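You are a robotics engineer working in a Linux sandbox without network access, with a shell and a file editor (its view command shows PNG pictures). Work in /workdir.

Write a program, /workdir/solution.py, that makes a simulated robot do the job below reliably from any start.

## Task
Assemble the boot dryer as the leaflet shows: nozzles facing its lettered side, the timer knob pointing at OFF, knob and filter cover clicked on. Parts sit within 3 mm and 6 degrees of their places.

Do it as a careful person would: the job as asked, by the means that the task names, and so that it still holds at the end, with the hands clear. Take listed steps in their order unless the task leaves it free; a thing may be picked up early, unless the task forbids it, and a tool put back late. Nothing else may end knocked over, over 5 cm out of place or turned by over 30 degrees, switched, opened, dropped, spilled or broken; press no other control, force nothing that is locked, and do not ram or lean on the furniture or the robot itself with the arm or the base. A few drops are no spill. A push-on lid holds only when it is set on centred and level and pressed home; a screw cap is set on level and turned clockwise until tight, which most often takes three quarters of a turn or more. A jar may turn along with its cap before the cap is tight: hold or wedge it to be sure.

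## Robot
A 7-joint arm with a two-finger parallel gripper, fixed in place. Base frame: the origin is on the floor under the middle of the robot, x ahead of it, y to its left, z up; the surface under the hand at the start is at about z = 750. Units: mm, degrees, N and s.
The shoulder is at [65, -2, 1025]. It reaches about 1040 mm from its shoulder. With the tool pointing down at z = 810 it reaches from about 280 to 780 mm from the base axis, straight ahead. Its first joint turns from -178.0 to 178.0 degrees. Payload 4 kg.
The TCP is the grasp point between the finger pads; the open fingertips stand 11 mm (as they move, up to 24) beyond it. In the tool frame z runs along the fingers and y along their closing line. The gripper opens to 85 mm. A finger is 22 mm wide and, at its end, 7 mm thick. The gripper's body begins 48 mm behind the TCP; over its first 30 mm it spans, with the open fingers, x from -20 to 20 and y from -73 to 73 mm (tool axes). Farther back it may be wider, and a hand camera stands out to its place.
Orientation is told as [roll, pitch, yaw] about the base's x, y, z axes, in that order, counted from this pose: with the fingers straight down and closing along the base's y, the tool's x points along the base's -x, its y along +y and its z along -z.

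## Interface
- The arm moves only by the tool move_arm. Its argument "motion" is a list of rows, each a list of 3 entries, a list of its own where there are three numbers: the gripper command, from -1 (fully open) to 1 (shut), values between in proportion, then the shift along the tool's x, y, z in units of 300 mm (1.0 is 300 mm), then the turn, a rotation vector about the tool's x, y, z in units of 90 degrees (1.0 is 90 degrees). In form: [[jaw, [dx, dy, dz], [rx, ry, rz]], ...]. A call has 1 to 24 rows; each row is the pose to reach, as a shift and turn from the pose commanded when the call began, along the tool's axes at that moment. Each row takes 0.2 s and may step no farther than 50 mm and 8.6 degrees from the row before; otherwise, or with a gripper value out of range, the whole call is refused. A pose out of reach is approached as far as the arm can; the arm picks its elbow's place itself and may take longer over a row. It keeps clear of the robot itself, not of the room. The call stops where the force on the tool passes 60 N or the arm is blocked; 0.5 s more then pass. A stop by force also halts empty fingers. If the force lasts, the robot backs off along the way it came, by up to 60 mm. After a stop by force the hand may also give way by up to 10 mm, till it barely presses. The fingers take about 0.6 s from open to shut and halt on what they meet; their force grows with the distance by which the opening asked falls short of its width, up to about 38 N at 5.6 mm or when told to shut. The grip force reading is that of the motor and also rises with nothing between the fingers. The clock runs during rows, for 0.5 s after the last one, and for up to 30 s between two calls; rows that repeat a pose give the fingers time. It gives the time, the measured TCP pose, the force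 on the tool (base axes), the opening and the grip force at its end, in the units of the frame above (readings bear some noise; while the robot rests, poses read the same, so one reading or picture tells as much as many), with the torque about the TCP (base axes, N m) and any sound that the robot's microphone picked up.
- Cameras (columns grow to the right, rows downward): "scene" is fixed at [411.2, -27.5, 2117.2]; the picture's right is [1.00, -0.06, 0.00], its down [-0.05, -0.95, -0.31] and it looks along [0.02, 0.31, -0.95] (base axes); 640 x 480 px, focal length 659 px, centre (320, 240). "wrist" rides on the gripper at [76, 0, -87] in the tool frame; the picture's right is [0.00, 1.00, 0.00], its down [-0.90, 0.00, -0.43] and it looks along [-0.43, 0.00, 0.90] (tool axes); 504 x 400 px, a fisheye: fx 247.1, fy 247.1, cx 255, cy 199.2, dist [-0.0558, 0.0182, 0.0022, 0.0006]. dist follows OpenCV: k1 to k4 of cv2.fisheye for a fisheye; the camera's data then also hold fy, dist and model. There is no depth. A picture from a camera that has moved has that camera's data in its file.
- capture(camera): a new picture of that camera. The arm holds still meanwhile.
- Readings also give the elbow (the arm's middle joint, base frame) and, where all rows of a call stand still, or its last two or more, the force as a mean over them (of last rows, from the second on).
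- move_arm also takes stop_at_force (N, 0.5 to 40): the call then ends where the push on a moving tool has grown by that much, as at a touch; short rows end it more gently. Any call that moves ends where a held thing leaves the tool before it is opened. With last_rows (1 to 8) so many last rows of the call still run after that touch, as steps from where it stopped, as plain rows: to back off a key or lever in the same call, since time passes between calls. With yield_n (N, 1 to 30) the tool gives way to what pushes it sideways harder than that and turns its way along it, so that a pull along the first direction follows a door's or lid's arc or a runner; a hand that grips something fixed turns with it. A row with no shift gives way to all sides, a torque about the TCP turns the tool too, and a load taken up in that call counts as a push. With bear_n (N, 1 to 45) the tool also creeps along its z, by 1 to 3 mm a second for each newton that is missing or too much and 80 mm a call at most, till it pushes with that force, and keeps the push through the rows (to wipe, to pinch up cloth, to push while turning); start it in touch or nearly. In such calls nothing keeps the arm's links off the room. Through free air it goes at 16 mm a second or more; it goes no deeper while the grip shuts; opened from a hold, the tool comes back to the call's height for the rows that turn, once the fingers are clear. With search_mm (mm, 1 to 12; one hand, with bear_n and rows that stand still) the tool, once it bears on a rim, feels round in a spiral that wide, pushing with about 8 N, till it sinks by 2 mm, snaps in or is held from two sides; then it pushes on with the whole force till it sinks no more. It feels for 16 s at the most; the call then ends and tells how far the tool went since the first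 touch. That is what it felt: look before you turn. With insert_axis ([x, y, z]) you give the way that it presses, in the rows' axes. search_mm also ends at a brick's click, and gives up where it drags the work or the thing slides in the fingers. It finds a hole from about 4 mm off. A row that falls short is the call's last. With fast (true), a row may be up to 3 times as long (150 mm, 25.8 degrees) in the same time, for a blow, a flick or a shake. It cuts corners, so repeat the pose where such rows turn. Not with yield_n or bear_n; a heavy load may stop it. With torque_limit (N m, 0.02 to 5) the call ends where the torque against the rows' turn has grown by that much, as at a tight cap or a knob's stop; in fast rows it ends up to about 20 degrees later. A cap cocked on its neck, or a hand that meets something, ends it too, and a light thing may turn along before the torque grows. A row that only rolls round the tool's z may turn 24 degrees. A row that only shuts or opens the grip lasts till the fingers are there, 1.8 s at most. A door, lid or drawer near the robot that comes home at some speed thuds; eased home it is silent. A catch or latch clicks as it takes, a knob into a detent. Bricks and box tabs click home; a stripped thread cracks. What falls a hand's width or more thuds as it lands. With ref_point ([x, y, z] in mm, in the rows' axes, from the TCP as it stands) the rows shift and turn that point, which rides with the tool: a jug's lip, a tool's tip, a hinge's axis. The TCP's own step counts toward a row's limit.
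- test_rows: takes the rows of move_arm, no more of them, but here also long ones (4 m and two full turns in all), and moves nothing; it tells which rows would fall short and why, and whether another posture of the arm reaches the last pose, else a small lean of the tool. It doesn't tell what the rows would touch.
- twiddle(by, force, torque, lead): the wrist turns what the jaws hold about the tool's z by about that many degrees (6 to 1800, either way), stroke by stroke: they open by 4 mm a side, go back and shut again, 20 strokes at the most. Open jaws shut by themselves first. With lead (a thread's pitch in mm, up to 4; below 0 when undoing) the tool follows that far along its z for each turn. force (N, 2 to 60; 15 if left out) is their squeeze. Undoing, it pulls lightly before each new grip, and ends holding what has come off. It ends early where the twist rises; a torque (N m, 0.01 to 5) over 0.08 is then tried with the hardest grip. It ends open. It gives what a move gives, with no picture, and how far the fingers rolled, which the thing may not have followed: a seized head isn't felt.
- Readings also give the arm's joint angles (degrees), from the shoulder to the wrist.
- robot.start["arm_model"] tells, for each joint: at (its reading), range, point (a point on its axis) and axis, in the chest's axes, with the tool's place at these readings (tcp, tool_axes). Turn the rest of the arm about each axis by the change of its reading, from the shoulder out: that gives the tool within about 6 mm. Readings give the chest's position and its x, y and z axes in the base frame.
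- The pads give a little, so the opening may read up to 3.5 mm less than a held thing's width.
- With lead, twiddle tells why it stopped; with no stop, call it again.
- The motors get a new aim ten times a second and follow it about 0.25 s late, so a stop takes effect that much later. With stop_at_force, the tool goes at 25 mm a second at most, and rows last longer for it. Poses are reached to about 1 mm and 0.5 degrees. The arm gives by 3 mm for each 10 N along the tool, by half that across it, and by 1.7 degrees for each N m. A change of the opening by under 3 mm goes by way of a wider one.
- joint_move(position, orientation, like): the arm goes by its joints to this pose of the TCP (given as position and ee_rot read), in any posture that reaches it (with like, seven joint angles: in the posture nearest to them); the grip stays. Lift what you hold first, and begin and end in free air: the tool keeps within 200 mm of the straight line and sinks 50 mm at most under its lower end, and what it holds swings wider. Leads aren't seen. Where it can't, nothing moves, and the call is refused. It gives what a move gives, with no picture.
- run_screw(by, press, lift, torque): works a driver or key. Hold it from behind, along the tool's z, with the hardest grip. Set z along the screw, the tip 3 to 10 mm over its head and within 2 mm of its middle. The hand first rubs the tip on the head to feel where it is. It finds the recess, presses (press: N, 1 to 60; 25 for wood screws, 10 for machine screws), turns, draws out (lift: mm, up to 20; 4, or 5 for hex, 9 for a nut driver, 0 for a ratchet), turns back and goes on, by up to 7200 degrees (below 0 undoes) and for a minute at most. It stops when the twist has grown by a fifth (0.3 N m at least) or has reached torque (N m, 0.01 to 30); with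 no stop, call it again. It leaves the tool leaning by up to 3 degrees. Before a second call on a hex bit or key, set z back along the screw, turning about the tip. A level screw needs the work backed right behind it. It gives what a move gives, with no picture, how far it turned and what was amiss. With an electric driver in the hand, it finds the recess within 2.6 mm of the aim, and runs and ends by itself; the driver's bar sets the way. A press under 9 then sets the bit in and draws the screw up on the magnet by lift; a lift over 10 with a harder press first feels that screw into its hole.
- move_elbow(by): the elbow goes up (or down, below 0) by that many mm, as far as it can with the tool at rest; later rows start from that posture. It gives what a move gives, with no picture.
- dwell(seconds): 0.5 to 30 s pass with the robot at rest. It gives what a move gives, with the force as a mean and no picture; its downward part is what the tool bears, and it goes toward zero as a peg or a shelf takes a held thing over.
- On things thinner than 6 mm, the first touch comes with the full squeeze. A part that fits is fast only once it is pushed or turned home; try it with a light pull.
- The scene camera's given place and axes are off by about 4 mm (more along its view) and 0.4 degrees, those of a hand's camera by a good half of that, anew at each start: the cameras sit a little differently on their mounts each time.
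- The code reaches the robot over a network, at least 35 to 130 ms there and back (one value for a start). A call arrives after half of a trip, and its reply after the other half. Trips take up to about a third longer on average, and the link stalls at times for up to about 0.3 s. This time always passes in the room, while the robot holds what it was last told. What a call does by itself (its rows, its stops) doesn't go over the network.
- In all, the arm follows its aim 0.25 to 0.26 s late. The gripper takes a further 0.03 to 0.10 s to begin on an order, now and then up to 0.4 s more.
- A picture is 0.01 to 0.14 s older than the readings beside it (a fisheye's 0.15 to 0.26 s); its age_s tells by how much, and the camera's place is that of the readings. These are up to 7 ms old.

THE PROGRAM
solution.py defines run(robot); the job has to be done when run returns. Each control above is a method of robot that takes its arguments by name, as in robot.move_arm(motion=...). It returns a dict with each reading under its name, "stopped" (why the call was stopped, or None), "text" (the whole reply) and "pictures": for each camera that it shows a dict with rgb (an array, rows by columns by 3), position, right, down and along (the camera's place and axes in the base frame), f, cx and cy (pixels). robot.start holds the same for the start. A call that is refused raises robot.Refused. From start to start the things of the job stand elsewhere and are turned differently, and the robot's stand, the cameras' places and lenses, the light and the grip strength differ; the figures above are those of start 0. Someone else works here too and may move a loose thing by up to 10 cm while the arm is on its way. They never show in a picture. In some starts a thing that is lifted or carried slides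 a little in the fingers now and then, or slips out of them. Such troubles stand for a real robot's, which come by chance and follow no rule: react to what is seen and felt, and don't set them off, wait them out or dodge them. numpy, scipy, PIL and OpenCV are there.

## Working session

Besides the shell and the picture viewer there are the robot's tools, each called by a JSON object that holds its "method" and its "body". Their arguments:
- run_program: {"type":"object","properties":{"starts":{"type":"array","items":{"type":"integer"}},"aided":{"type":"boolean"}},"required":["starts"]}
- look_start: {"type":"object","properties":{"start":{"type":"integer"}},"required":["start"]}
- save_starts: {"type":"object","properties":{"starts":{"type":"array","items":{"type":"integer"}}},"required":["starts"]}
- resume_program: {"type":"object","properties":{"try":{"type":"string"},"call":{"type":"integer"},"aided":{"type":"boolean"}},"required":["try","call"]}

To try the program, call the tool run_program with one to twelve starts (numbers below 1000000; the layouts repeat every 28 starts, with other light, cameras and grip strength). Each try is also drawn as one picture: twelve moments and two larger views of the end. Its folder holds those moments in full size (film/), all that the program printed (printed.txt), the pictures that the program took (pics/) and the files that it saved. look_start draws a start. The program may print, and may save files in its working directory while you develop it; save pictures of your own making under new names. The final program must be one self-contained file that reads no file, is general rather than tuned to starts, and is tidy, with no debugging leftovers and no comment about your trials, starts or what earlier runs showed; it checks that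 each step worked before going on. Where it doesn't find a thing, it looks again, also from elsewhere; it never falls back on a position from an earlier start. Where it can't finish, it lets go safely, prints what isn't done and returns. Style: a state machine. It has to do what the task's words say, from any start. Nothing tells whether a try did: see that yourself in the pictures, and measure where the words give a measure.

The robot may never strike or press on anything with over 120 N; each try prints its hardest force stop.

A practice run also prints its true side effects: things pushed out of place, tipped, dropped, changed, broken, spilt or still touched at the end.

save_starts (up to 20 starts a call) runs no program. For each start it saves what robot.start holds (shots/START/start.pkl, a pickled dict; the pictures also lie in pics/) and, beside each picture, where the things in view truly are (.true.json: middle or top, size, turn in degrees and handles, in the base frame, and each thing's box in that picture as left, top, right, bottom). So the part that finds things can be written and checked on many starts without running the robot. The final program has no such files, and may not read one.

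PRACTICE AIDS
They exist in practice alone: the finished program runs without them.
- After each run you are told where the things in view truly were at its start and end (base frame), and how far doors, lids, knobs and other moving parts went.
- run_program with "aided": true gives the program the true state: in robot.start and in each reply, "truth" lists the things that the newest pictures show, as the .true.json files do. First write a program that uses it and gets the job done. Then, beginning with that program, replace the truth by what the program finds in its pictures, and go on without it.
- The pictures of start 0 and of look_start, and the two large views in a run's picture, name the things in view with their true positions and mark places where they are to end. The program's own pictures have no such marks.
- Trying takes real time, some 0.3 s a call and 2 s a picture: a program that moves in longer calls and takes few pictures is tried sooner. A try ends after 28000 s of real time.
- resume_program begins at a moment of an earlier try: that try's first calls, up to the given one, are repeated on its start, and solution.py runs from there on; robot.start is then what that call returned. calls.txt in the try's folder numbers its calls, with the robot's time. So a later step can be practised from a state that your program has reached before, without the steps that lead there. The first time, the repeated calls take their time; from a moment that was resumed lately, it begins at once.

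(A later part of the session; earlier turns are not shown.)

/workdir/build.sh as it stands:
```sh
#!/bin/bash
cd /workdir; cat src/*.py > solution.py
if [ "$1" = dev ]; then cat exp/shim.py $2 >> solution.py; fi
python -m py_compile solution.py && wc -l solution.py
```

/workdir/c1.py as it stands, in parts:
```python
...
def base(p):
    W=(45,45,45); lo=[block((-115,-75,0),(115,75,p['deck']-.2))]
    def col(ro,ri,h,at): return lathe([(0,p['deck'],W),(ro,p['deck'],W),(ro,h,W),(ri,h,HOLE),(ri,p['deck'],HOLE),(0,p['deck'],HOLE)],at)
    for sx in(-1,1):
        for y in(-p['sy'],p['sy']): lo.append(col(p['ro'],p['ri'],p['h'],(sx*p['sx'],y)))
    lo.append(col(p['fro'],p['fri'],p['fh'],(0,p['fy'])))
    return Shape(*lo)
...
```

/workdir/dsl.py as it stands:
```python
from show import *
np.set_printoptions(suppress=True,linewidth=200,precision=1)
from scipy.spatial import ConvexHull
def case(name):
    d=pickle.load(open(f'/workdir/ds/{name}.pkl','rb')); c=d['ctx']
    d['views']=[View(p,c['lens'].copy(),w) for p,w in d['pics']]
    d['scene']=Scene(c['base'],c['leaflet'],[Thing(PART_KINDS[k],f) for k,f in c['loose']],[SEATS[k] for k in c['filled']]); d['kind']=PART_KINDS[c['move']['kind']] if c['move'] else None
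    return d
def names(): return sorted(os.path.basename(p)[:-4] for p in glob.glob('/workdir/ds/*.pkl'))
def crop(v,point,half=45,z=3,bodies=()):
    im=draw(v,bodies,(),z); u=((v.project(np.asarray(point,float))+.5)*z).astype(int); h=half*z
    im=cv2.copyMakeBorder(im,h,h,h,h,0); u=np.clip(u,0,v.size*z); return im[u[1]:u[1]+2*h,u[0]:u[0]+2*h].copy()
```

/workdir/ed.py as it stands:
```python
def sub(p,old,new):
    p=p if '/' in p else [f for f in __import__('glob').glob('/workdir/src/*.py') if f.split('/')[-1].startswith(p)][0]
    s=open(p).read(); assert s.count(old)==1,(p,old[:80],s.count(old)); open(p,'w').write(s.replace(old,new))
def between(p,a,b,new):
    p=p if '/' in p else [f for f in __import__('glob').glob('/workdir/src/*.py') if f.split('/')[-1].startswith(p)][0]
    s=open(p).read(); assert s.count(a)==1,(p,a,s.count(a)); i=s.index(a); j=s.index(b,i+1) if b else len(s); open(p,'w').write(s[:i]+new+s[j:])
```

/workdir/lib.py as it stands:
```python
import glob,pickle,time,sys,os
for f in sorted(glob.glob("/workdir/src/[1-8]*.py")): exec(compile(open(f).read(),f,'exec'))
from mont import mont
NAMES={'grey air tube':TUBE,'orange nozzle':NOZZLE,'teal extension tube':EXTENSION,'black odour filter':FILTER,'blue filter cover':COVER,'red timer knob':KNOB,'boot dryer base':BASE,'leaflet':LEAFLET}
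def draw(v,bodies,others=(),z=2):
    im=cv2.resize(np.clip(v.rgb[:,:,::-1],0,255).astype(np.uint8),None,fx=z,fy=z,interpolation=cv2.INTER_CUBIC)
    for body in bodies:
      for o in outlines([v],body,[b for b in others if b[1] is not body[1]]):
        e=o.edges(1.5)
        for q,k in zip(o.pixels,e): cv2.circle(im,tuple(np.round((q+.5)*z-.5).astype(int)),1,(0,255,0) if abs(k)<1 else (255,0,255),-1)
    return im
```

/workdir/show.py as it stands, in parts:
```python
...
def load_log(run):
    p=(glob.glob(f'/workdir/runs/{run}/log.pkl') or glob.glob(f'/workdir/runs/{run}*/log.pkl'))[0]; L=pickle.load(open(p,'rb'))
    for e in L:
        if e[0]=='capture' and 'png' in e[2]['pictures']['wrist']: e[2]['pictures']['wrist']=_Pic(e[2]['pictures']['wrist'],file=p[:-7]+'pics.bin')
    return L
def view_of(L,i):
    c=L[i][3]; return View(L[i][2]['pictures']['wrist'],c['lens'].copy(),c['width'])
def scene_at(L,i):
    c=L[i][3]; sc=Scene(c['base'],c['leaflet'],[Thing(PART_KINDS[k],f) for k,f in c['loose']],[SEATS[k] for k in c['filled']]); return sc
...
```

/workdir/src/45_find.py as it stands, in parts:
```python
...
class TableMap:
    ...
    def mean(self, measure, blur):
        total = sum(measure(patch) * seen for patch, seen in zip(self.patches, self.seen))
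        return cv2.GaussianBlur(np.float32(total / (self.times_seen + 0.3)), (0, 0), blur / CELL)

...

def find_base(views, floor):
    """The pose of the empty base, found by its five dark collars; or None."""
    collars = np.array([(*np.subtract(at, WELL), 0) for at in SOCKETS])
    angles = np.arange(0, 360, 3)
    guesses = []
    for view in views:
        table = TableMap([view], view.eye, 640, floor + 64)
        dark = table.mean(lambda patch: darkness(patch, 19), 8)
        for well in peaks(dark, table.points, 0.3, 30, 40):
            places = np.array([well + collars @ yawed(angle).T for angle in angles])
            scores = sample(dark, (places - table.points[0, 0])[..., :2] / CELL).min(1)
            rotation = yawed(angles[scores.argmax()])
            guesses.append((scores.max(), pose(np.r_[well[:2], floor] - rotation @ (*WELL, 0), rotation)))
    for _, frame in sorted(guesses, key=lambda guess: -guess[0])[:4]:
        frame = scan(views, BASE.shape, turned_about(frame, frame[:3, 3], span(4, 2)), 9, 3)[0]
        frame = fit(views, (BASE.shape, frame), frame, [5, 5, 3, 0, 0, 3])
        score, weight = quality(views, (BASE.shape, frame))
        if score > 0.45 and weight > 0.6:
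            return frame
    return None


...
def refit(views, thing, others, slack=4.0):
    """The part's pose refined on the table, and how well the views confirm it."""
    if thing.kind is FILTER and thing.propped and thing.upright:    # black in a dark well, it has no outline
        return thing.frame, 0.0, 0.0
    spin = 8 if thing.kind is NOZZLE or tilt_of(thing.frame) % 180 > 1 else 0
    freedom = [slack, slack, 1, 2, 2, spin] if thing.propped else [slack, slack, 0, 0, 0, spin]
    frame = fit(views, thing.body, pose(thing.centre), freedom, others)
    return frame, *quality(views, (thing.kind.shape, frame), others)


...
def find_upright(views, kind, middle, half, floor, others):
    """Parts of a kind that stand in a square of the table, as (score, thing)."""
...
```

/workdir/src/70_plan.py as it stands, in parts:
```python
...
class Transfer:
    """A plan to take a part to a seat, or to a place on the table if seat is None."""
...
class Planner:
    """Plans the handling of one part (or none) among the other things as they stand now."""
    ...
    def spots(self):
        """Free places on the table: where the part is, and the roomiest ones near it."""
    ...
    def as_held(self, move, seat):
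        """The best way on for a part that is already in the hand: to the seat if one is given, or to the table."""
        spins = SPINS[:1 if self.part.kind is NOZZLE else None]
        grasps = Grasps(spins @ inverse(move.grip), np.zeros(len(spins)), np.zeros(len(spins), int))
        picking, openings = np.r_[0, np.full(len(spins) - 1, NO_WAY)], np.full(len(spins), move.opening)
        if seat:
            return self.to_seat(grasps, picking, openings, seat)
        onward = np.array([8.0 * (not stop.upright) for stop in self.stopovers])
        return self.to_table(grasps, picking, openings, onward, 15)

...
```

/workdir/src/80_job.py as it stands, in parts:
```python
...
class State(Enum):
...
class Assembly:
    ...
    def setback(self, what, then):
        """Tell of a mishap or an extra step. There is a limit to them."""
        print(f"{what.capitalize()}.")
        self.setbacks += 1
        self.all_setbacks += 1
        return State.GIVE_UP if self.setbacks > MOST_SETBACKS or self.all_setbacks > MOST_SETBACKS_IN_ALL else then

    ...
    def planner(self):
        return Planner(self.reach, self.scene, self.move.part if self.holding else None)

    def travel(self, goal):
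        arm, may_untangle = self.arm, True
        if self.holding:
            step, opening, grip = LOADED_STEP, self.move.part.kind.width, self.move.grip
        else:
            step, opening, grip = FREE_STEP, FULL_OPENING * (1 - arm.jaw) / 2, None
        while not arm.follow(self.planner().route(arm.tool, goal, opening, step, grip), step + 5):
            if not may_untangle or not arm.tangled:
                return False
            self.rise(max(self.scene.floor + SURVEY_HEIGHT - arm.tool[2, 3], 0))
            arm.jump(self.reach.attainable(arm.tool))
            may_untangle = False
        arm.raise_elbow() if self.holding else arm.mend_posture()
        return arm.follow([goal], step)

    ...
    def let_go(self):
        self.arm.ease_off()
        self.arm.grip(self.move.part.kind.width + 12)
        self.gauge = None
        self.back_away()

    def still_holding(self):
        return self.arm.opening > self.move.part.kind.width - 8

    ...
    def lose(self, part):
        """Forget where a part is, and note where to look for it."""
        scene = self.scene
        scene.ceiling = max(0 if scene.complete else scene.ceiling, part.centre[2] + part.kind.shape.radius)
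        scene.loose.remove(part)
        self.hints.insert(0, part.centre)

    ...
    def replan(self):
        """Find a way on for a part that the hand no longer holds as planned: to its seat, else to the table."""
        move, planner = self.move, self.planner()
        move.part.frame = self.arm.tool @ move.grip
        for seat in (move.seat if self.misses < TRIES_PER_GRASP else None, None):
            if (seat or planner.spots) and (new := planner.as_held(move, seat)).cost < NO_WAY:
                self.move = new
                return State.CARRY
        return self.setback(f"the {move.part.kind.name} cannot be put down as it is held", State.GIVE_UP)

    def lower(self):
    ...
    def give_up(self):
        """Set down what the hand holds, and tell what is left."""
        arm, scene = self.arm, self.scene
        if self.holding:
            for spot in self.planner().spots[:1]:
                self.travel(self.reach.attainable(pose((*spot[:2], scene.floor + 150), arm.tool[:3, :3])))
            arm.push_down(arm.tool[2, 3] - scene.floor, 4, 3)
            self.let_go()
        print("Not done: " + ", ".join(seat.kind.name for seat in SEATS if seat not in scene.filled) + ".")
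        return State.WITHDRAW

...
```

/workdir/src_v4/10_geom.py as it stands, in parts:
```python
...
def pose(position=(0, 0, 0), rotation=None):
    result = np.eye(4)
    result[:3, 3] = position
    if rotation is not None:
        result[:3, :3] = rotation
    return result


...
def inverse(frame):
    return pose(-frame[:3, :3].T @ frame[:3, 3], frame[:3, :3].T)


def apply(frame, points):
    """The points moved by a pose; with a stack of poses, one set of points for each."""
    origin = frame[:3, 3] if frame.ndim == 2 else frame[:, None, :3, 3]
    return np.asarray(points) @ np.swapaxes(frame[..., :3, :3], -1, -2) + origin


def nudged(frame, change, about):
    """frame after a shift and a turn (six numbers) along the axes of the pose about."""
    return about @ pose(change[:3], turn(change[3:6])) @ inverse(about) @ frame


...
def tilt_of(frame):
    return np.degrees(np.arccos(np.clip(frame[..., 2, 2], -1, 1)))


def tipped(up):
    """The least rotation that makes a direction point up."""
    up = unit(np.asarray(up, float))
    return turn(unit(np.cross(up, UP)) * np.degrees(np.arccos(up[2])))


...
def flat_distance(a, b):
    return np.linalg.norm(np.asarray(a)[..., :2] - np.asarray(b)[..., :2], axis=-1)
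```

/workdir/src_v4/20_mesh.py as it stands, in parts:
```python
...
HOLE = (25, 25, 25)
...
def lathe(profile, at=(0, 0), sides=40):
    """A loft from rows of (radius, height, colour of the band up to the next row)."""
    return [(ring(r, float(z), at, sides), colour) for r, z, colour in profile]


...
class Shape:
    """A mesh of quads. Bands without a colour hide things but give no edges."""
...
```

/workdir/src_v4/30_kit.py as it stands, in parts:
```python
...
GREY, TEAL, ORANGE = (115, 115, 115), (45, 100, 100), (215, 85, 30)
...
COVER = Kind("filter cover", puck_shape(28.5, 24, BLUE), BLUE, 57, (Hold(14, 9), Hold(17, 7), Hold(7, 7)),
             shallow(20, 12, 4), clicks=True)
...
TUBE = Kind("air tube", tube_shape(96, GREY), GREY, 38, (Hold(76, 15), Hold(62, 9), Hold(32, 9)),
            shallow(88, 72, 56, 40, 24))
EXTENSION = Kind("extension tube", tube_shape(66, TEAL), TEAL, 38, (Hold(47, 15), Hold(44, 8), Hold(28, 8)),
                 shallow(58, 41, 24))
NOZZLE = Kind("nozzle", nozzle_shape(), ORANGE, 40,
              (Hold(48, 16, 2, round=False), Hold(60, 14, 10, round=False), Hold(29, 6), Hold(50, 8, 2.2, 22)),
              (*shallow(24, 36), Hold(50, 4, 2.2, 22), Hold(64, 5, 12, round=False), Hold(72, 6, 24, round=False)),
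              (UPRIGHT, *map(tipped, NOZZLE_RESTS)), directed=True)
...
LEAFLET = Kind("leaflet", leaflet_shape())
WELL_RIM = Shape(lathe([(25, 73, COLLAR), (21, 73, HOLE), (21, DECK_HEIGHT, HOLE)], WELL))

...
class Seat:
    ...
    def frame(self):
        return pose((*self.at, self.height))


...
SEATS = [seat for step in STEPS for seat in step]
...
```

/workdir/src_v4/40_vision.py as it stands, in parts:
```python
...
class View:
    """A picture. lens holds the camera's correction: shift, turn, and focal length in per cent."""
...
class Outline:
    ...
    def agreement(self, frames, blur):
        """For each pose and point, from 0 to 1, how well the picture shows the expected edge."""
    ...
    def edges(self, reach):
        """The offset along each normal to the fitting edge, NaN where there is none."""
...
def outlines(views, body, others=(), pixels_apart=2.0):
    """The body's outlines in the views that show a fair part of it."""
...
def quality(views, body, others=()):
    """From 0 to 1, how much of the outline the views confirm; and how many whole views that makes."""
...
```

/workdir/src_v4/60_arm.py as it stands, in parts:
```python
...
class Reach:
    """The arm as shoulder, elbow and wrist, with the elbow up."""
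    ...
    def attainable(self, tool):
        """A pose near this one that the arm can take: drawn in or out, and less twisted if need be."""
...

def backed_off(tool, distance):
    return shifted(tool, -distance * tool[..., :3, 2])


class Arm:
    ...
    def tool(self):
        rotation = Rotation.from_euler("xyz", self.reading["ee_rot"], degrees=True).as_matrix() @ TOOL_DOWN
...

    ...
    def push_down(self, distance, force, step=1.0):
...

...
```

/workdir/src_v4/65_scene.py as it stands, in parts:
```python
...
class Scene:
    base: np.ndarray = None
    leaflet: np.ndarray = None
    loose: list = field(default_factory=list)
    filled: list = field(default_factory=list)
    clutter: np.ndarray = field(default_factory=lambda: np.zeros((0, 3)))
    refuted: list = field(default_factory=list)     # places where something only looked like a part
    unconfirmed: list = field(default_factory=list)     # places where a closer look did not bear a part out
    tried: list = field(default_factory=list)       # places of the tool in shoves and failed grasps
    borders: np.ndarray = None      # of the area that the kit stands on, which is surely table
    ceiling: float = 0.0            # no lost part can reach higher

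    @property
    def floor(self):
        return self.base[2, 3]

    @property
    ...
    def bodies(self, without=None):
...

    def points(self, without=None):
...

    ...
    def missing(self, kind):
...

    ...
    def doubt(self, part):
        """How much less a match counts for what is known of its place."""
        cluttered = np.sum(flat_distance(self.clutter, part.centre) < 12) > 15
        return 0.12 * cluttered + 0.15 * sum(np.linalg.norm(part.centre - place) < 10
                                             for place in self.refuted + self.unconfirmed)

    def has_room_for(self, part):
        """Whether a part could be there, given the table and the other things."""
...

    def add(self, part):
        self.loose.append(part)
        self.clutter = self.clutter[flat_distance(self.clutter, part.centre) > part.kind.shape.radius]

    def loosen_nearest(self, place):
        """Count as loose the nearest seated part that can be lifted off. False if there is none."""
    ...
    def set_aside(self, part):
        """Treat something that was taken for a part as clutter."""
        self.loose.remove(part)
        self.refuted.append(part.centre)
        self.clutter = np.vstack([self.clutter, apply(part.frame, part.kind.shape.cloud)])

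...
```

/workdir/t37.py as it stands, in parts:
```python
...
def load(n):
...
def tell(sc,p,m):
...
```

```bash
cd /workdir && cat > t44.py <<'E'
# survey scores of tubes: whole outline and bore alone
from show import *
BORE=Shape(lathe([(19,95.6,GREY),(15.3,95.6,HOLE),(15.3,17,HOLE)]))
def bore(views,frame,others):
    s,w=0,1e-9
    for o in outlines(views,(TUBE.shape,frame),others):
        k=(np.abs(np.hypot(*o.points[:,:2].T)-15.3)<.3)&(o.points[:,2]>95)
        if k.sum()<8: continue
        sharp=np.abs(np.nan_to_num(o.edges(2.0),nan=9))<1.0
        s+=o.share*np.mean((sharp*o.agreement(frame[None],.7)[0])[k]); w+=o.share
    return s/w,w
for run in sys.argv[1:]:
    L=load_log(run); I=[i for i,e in enumerate(L) if e[0]=='capture' and e[3]['state']=='survey'][:7]
    j=next(i for i,e in enumerate(L) if e[0]=='capture' and e[3]['state'] not in('unfold','find_base','survey')); c=L[j][3]
    V=[View(L[i][2]['pictures']['wrist'],c['lens'].copy(),L[i][3]['width']) for i in I]; sc=scene_at(L,j)
    sc.loose=[p for p in sc.loose if p.kind in(NOZZLE,COVER,EXTENSION)]
    T=[np.array(t['centre']) for i in I for t in L[i][2]['truth'] if NAMES.get(t['name']) is TUBE]; out=[]
    for s,p in sorted(find_upright(V,TUBE,sc.base[:3,3],520,sc.floor,sc.bodies()),key=lambda m:-m[0]):
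        if not sc.has_room_for(p): continue
        near=sorted(V,key=lambda v:np.linalg.norm(v.eye-p.centre))[:5]; b,w=bore(near,p.frame,sc.bodies())
        ok=min(np.linalg.norm(p.centre-t) for t in T)<5
        if ok or s>.2 or b>.3: out.append('%s%.2f/%.2f'%('' if ok else 'F',s,b))
    print(run,*out,flush=True)
E
export OMP_NUM_THREADS=1; (timeout 500 python t44.py $(ls runs | grep -E '^02[46]') > o1 2>&1 & timeout 500 python t44.py $(ls runs | grep -E '^02[013]') > o2 2>&1; wait); cat o1 o2 | cut -c1-150
```

```text
024_start28 0.70/0.98 0.70/0.98 0.69/0.99 0.63/0.98 F0.28/0.13 F0.22/0.21
024_start29 0.69/0.98 0.69/0.98 0.55/0.98 0.47/0.91 F0.24/0.03 F0.21/0.13 F0.21/0.00
024_start31 0.67/0.97 0.66/0.98 0.64/0.98 0.58/0.98 F0.23/0.09
024_start33 0.75/0.98 0.68/0.96 0.66/0.99 0.60/0.97 F0.26/0.04 F0.22/0.13 F0.19/0.32
024_start34 0.71/0.94 0.68/0.96 0.67/0.98 0.65/0.96 F0.24/0.00 F0.20/0.13
024_start36 0.69/0.94 0.66/0.98 0.64/0.90 0.59/0.98 F0.28/0.00 F0.28/0.12 F0.24/0.00
024_start38 0.69/0.98 0.66/0.91 0.64/0.96 0.59/0.98 F0.29/0.05 F0.28/0.00 F0.22/0.08 F0.21/0.07
024_start39 0.74/0.89 0.73/0.88 0.70/0.98 0.67/0.98 F0.30/0.00 F0.29/0.07 F0.21/0.19
026_start31 0.67/0.98 0.67/0.98 0.64/0.98 0.59/0.98 F0.22/0.08
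026_start39 0.73/0.85 0.73/0.92 0.70/0.97 0.67/0.99 F0.29/0.07 F0.29/0.00
026_start40 0.71/0.84 0.69/0.98 0.67/0.98 0.63/0.95 F0.29/0.05
026_start41 0.65/0.96 0.63/0.98 0.59/0.97 0.54/0.93 F0.28/0.06 F0.23/0.15
026_start42 0.68/0.98 0.65/0.98 0.62/0.97 0.57/0.84 F0.25/0.10 F0.24/0.10 F0.23/0.17 F0.20/0.06 F0.16/0.38
026_start43 0.73/0.88 0.72/0.98 0.60/0.87 0.45/0.88 F0.26/0.02
026_start44 0.77/0.98 0.69/0.96 0.65/0.98 0.61/0.90 F0.24/0.02
026_start48 0.74/0.95 0.71/0.98 0.67/0.96 0.54/0.80 F0.24/0.14 F0.22/0.17
020_start1 0.70/0.98 0.69/0.98 0.57/0.98 0.51/0.96 F0.23/0.02
020_start11 0.71/0.94 0.69/0.86 0.67/0.97 0.66/0.98 F0.29/0.06 F0.29/0.00 F0.23/0.04
020_start12 0.77/0.87 0.73/0.98 0.73/0.98 0.69/0.89 F0.34/0.33 F0.28/0.05 F0.22/0.00
020_start13 0.64/0.98 0.61/0.99 0.61/0.97 0.56/0.93 F0.28/0.06 F0.26/0.04
020_start14 0.68/0.99 0.66/0.97 0.64/0.88 0.62/0.97 F0.24/0.08 F0.23/0.05 F0.22/0.08 F0.21/0.04 F0.20/0.07 F0.13/0.32
020_start17 0.74/0.97 0.73/0.93 0.72/0.97 0.62/0.97 F0.24/0.04
020_start21 0.76/0.95 0.71/0.98 0.69/0.96 0.53/0.97 F0.24/0.04 F0.23/0.53
020_start3 0.66/0.96 0.65/0.97 0.64/0.98 0.56/0.98 F0.23/0.00 F0.21/0.06
020_start4 0.72/0.97 0.69/0.98 0.69/0.93 0.64/0.96 F0.24/0.02 F0.23/0.13 F0.21/0.09 F0.20/0.07
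020_start6 0.73/0.90 0.71/0.96 0.69/0.97 0.67/0.98 F0.24/0.01 F0.23/0.20
020_start7 0.74/0.94 0.67/0.98 0.63/0.97 0.56/0.97 F0.30/0.08 F0.23/0.07 F0.22/0.19 F0.19/0.40
020_start9 0.74/0.98 0.71/0.89 0.70/0.84 0.68/0.99 F0.30/0.19 F0.28/0.10 F0.26/0.00 F0.25/0.11 F0.23/0.11 F0.21/0.07
Traceback (most recent call last):
  File "/workdir/t44.py", line 13, in <module>
    L=load_log(run); I=[i for i,e in enumerate(L) if e[0]=='capture' and e[3]['state']=='survey'][:7]
  File "/workdir/show.py", line 7, in load_log
    p=(glob.glob(f'/workdir/runs/{run}/log.pkl') or glob.glob(f'/workdir/runs/{run}*/log.pkl'))[0]; L=pickle.load(open(p,'rb'))
      ~~~~~~~~~~~~~~~~~~~~~~~~~~~~~~~~~~~~~~~~~~~~~~~~~~~~~~~~~~~~~~~~~~~~~~~~~~~~~~~~~~~~~~~~~^^^
IndexError: list index out of range
```

```bash
cd /workdir && cat > e6.py <<'E'
from ed import *
sub('30','''WELL_RIM = Shape(''','''TUBE_BORE = Shape(lathe([(19, 95.6, GREY), (15.3, 95.6, HOLE), (15.3, 17, HOLE)]))
WELL_RIM = Shape(''')
sub('45','''    return frame, *quality(views, (thing.kind.shape, frame), others)
''','''    score, seen = quality(views, (thing.kind.shape, frame), others)
    if thing.kind is TUBE and thing.upright:    # its sides may be as grey as the table, but its bore is dark
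        bore_score, bore_seen = quality(views, (TUBE_BORE, frame), others)
        score = max(score, np.average([score, bore_score], weights=[seen, bore_seen]))
    return frame, score, seen
''')
sub('65','''    tried: list = field(''','''    counted: set = field(default_factory=set)       # kinds of which every part has been seen
    tried: list = field(''')
sub('65','''        cluttered = np.sum(flat_distance(self.clutter, part.centre) < 12) > 15
''','''        cluttered = part.kind in self.counted and np.sum(flat_distance(self.clutter, part.centre) < 12) > 15
''')
sub('65','''        self.loose.append(part)
        self.clutter = self''','''        self.loose.append(part)
        if self.missing(part.kind) <= 0:
            self.counted.add(part.kind)
        self.clutter = self''')
sub('65','''        self.loose.remove(part)
        self.refuted.append''','''        self.loose.remove(part)
        self.counted.discard(part.kind)
        self.refuted.append''')
sub('60','''def backed_off(''','''def plumb(tool):
    """The pose with the fingers swung to point straight down."""
    return pose(tool[:3, 3], tipped(-tool[:3, 2]) @ tool[:3, :3])


def backed_off(''')
sub('70','8.0 * (not stop.upright)','15.0 * (not stop.upright)')
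sub('80','''    def still_holding(self):''','''    def lay_down(self):
        """Lower the held part onto a free place of the table, however it is held, and let go."""
        arm, floor = self.arm, self.scene.floor
        for spot in self.planner().spots[:1]:
            self.travel(self.reach.attainable(pose((*spot[:2], floor + 150), plumb(arm.tool)[:3, :3])))
        arm.push_down(arm.tool[2, 3] - floor, 4, 3)
        self.move.part.frame = arm.tool @ self.move.grip
        self.let_go()

    def still_holding(self):''')
sub('80','''        move.part.frame = self.arm.tool @ move.grip
        for seat''','''        move.part.frame = plumb(self.arm.tool) @ move.grip
        for seat''')
sub('80','''        return self.setback(f"the {move.part.kind.name} cannot be put down as it is held", State.GIVE_UP)
''','''        self.lay_down()
        self.lose(move.part)
        return self.setback(f"the {move.part.kind.name} could not be stood up as it was held", State.CHOOSE)
''')
sub('80','''        arm, scene = self.arm, self.scene
        if self.holding:
            for spot in self.planner().spots[:1]:
                self.travel(self.reach.attainable(pose((*spot[:2], scene.floor + 150), arm.tool[:3, :3])))
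            arm.push_down(arm.tool[2, 3] - scene.floor, 4, 3)
            self.let_go()
        print("Not done: " + ", ".join(seat.kind.name for seat in SEATS if seat not in scene.filled) + ".")
''','''        if self.holding:
            self.lay_down()
        print("Not done: " + ", ".join(seat.kind.name for seat in SEATS if seat not in self.scene.filled) + ".")
''')
E
python e6.py && ./build.sh dev && cat > t45.py <<'E'
from show import *
from t37 import tell
L=load_log('026_start41'); R=Reach(L[0][2]); i=257; c=L[i][3]; sc=scene_at(L,i); m=c['move']
s0=scene_at(L,next(i for i,e in enumerate(L) if e[0]=='capture' and len(e[3]['loose'])==13))
sc.borders=ConvexHull(np.vstack([*(apply(f,sh.corners) for sh,f in s0.bodies()[:2]),*(p.centre for p in s0.loose)])[:,:2]).equations
v=view_of(L,i); p=next(q for q in sc.loose if np.array_equal(q.frame,m['frame']))
for ch in ([0]*6,[-1.8,-.8,-2.2,-.8,-5.1,1.5],[0,0,5,0,-15,0],[0,0,5,0,15,0]):
    grip=nudged(m['grip'],ch,pose((0,0,10)))
    p.frame=plumb(v.tool)@grip; t0=time.time()
    n=Planner(R,sc,p).as_held(Transfer(p,grip,64,m['goal'],None,0),None); print(ch,'tilt',tilt_of(p.frame).round(),tell(sc,p,n),apply(inverse(sc.base),n.goal[:3,3]).round(),'%.0fs'%(time.time()-t0))
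E
OMP_NUM_THREADS=1 python t45.py; python t39.py 026_start43 TUBE 62 114
```

```text
2692 solution.py
[0, 0, 0, 0, 0, 0] tilt 68.0  table t0 cost 5.3 lean 0/68 open 64 tip [ 9. -4. 47.] [-266.   14.    0.] 1s
[-1.8, -0.8, -2.2, -0.8, -5.1, 1.5] tilt 74.0  table t90 cost 16.0 lean 0/17 open 64 tip [12. -5. 49.] [-219.   13.   19.] 0s
[0, 0, 5, 0, -15, 0] tilt 83.0  table t90 cost 15.3 lean 0/12 open 64 tip [ 5. -5. 51.] [-221.  -10.   19.] 0s
[0, 0, 5, 0, 15, 0] tilt 54.0  table t0 cost 3.4 lean 0/54 open 64 tip [ 3. -3. 47.] [-265.   15.    0.] 0s
62 true [-274. -116.   48.] 0 [(0.64, 0, [1.0, -0.0, -0.0], False), (0.62, 0, [1.0, -0.0, -0.0], False), (0.62, 0, [1.0, -0.0, -0.0], False), (0.62, 0, [1.0, -0.0, -0.0], False), (0.62, 0, [1.0, -0.0, -0.0], False)]
114 true [-274. -116.   48.] 0 [(0.67, 0, [1.0, -0.0, -0.0], False), (0.67, 0, [1.0, -0.0, -0.0], False), (0.66, 0, [1.0, -0.0, -0.0], False), (0.66, 0, [1.0, -0.0, -0.0], False), (0.66, 0, [1.0, -0.0, -0.0], False)]
```

```bash
cd /workdir && cat build.sh && wc -l src/*.py && ls && ls runs | tail -20
```

```text
#!/bin/bash
cd /workdir; cat src/*.py > solution.py
if [ "$1" = dev ]; then cat exp/shim.py $2 >> solution.py; fi
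python -m py_compile solution.py && wc -l solution.py
    93 src/10_geom.py
   117 src/20_mesh.py
   221 src/30_kit.py
   269 src/40_vision.py
   253 src/45_find.py
   176 src/47_fallen.py
   216 src/60_arm.py
   173 src/65_scene.py
   429 src/70_plan.py
   663 src/80_job.py
  2610 total
__pycache__
build.sh
c1.py
c2.py
c3.py
cal0.pkl
cal_base.py
calib.py
data_a.pkl
data_c.pkl
det.sh
det2.sh
ds
dsl.py
e1.py
e2.py
e3.py
e4.py
e5.py
e6.py
ed.py
exp
explore_lib.py
final_022.py
fit0.py
lib.py
mg.py
mk2.py
mk3.py
mkdata.py
mont.py
o1
o2
p1.py
p2.py
p3.py
pics
raw.py
runs
shots
show.py
show2.py
solution.py
src
src_v1
src_v2
src_v3
src_v4
start0
t1.py
t10.py
t11.py
t12.py
t13.out
t13.py
t14.py
t15.py
t16.py
t17.py
t18.py
t19.py
t2.py
t20.py
t21.py
t22.py
t23.py
t24.py
t25.py
t26.py
t27.py
t28.py
t29.py
t3.py
t30.py
t31.py
t32.py
t33.py
t34.py
t35.py
t36.py
t37.py
t38.py
t39.py
t4.cache
t4.py
t40.py
t41.py
t42.py
t43.py
t44.py
t45.py
t5.py
t6.py
t7.py
t8.py
t9.py
tl.py
tmp
truth.py
v
vis0.py
023_start35
023_start37
023_start46
024_start28
024_start29
024_start31
024_start33
024_start34
024_start36
024_start38
024_start39
025_start31
026_start31
026_start39
026_start40
026_start41
026_start42
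026_start43
026_start44
026_start48
```

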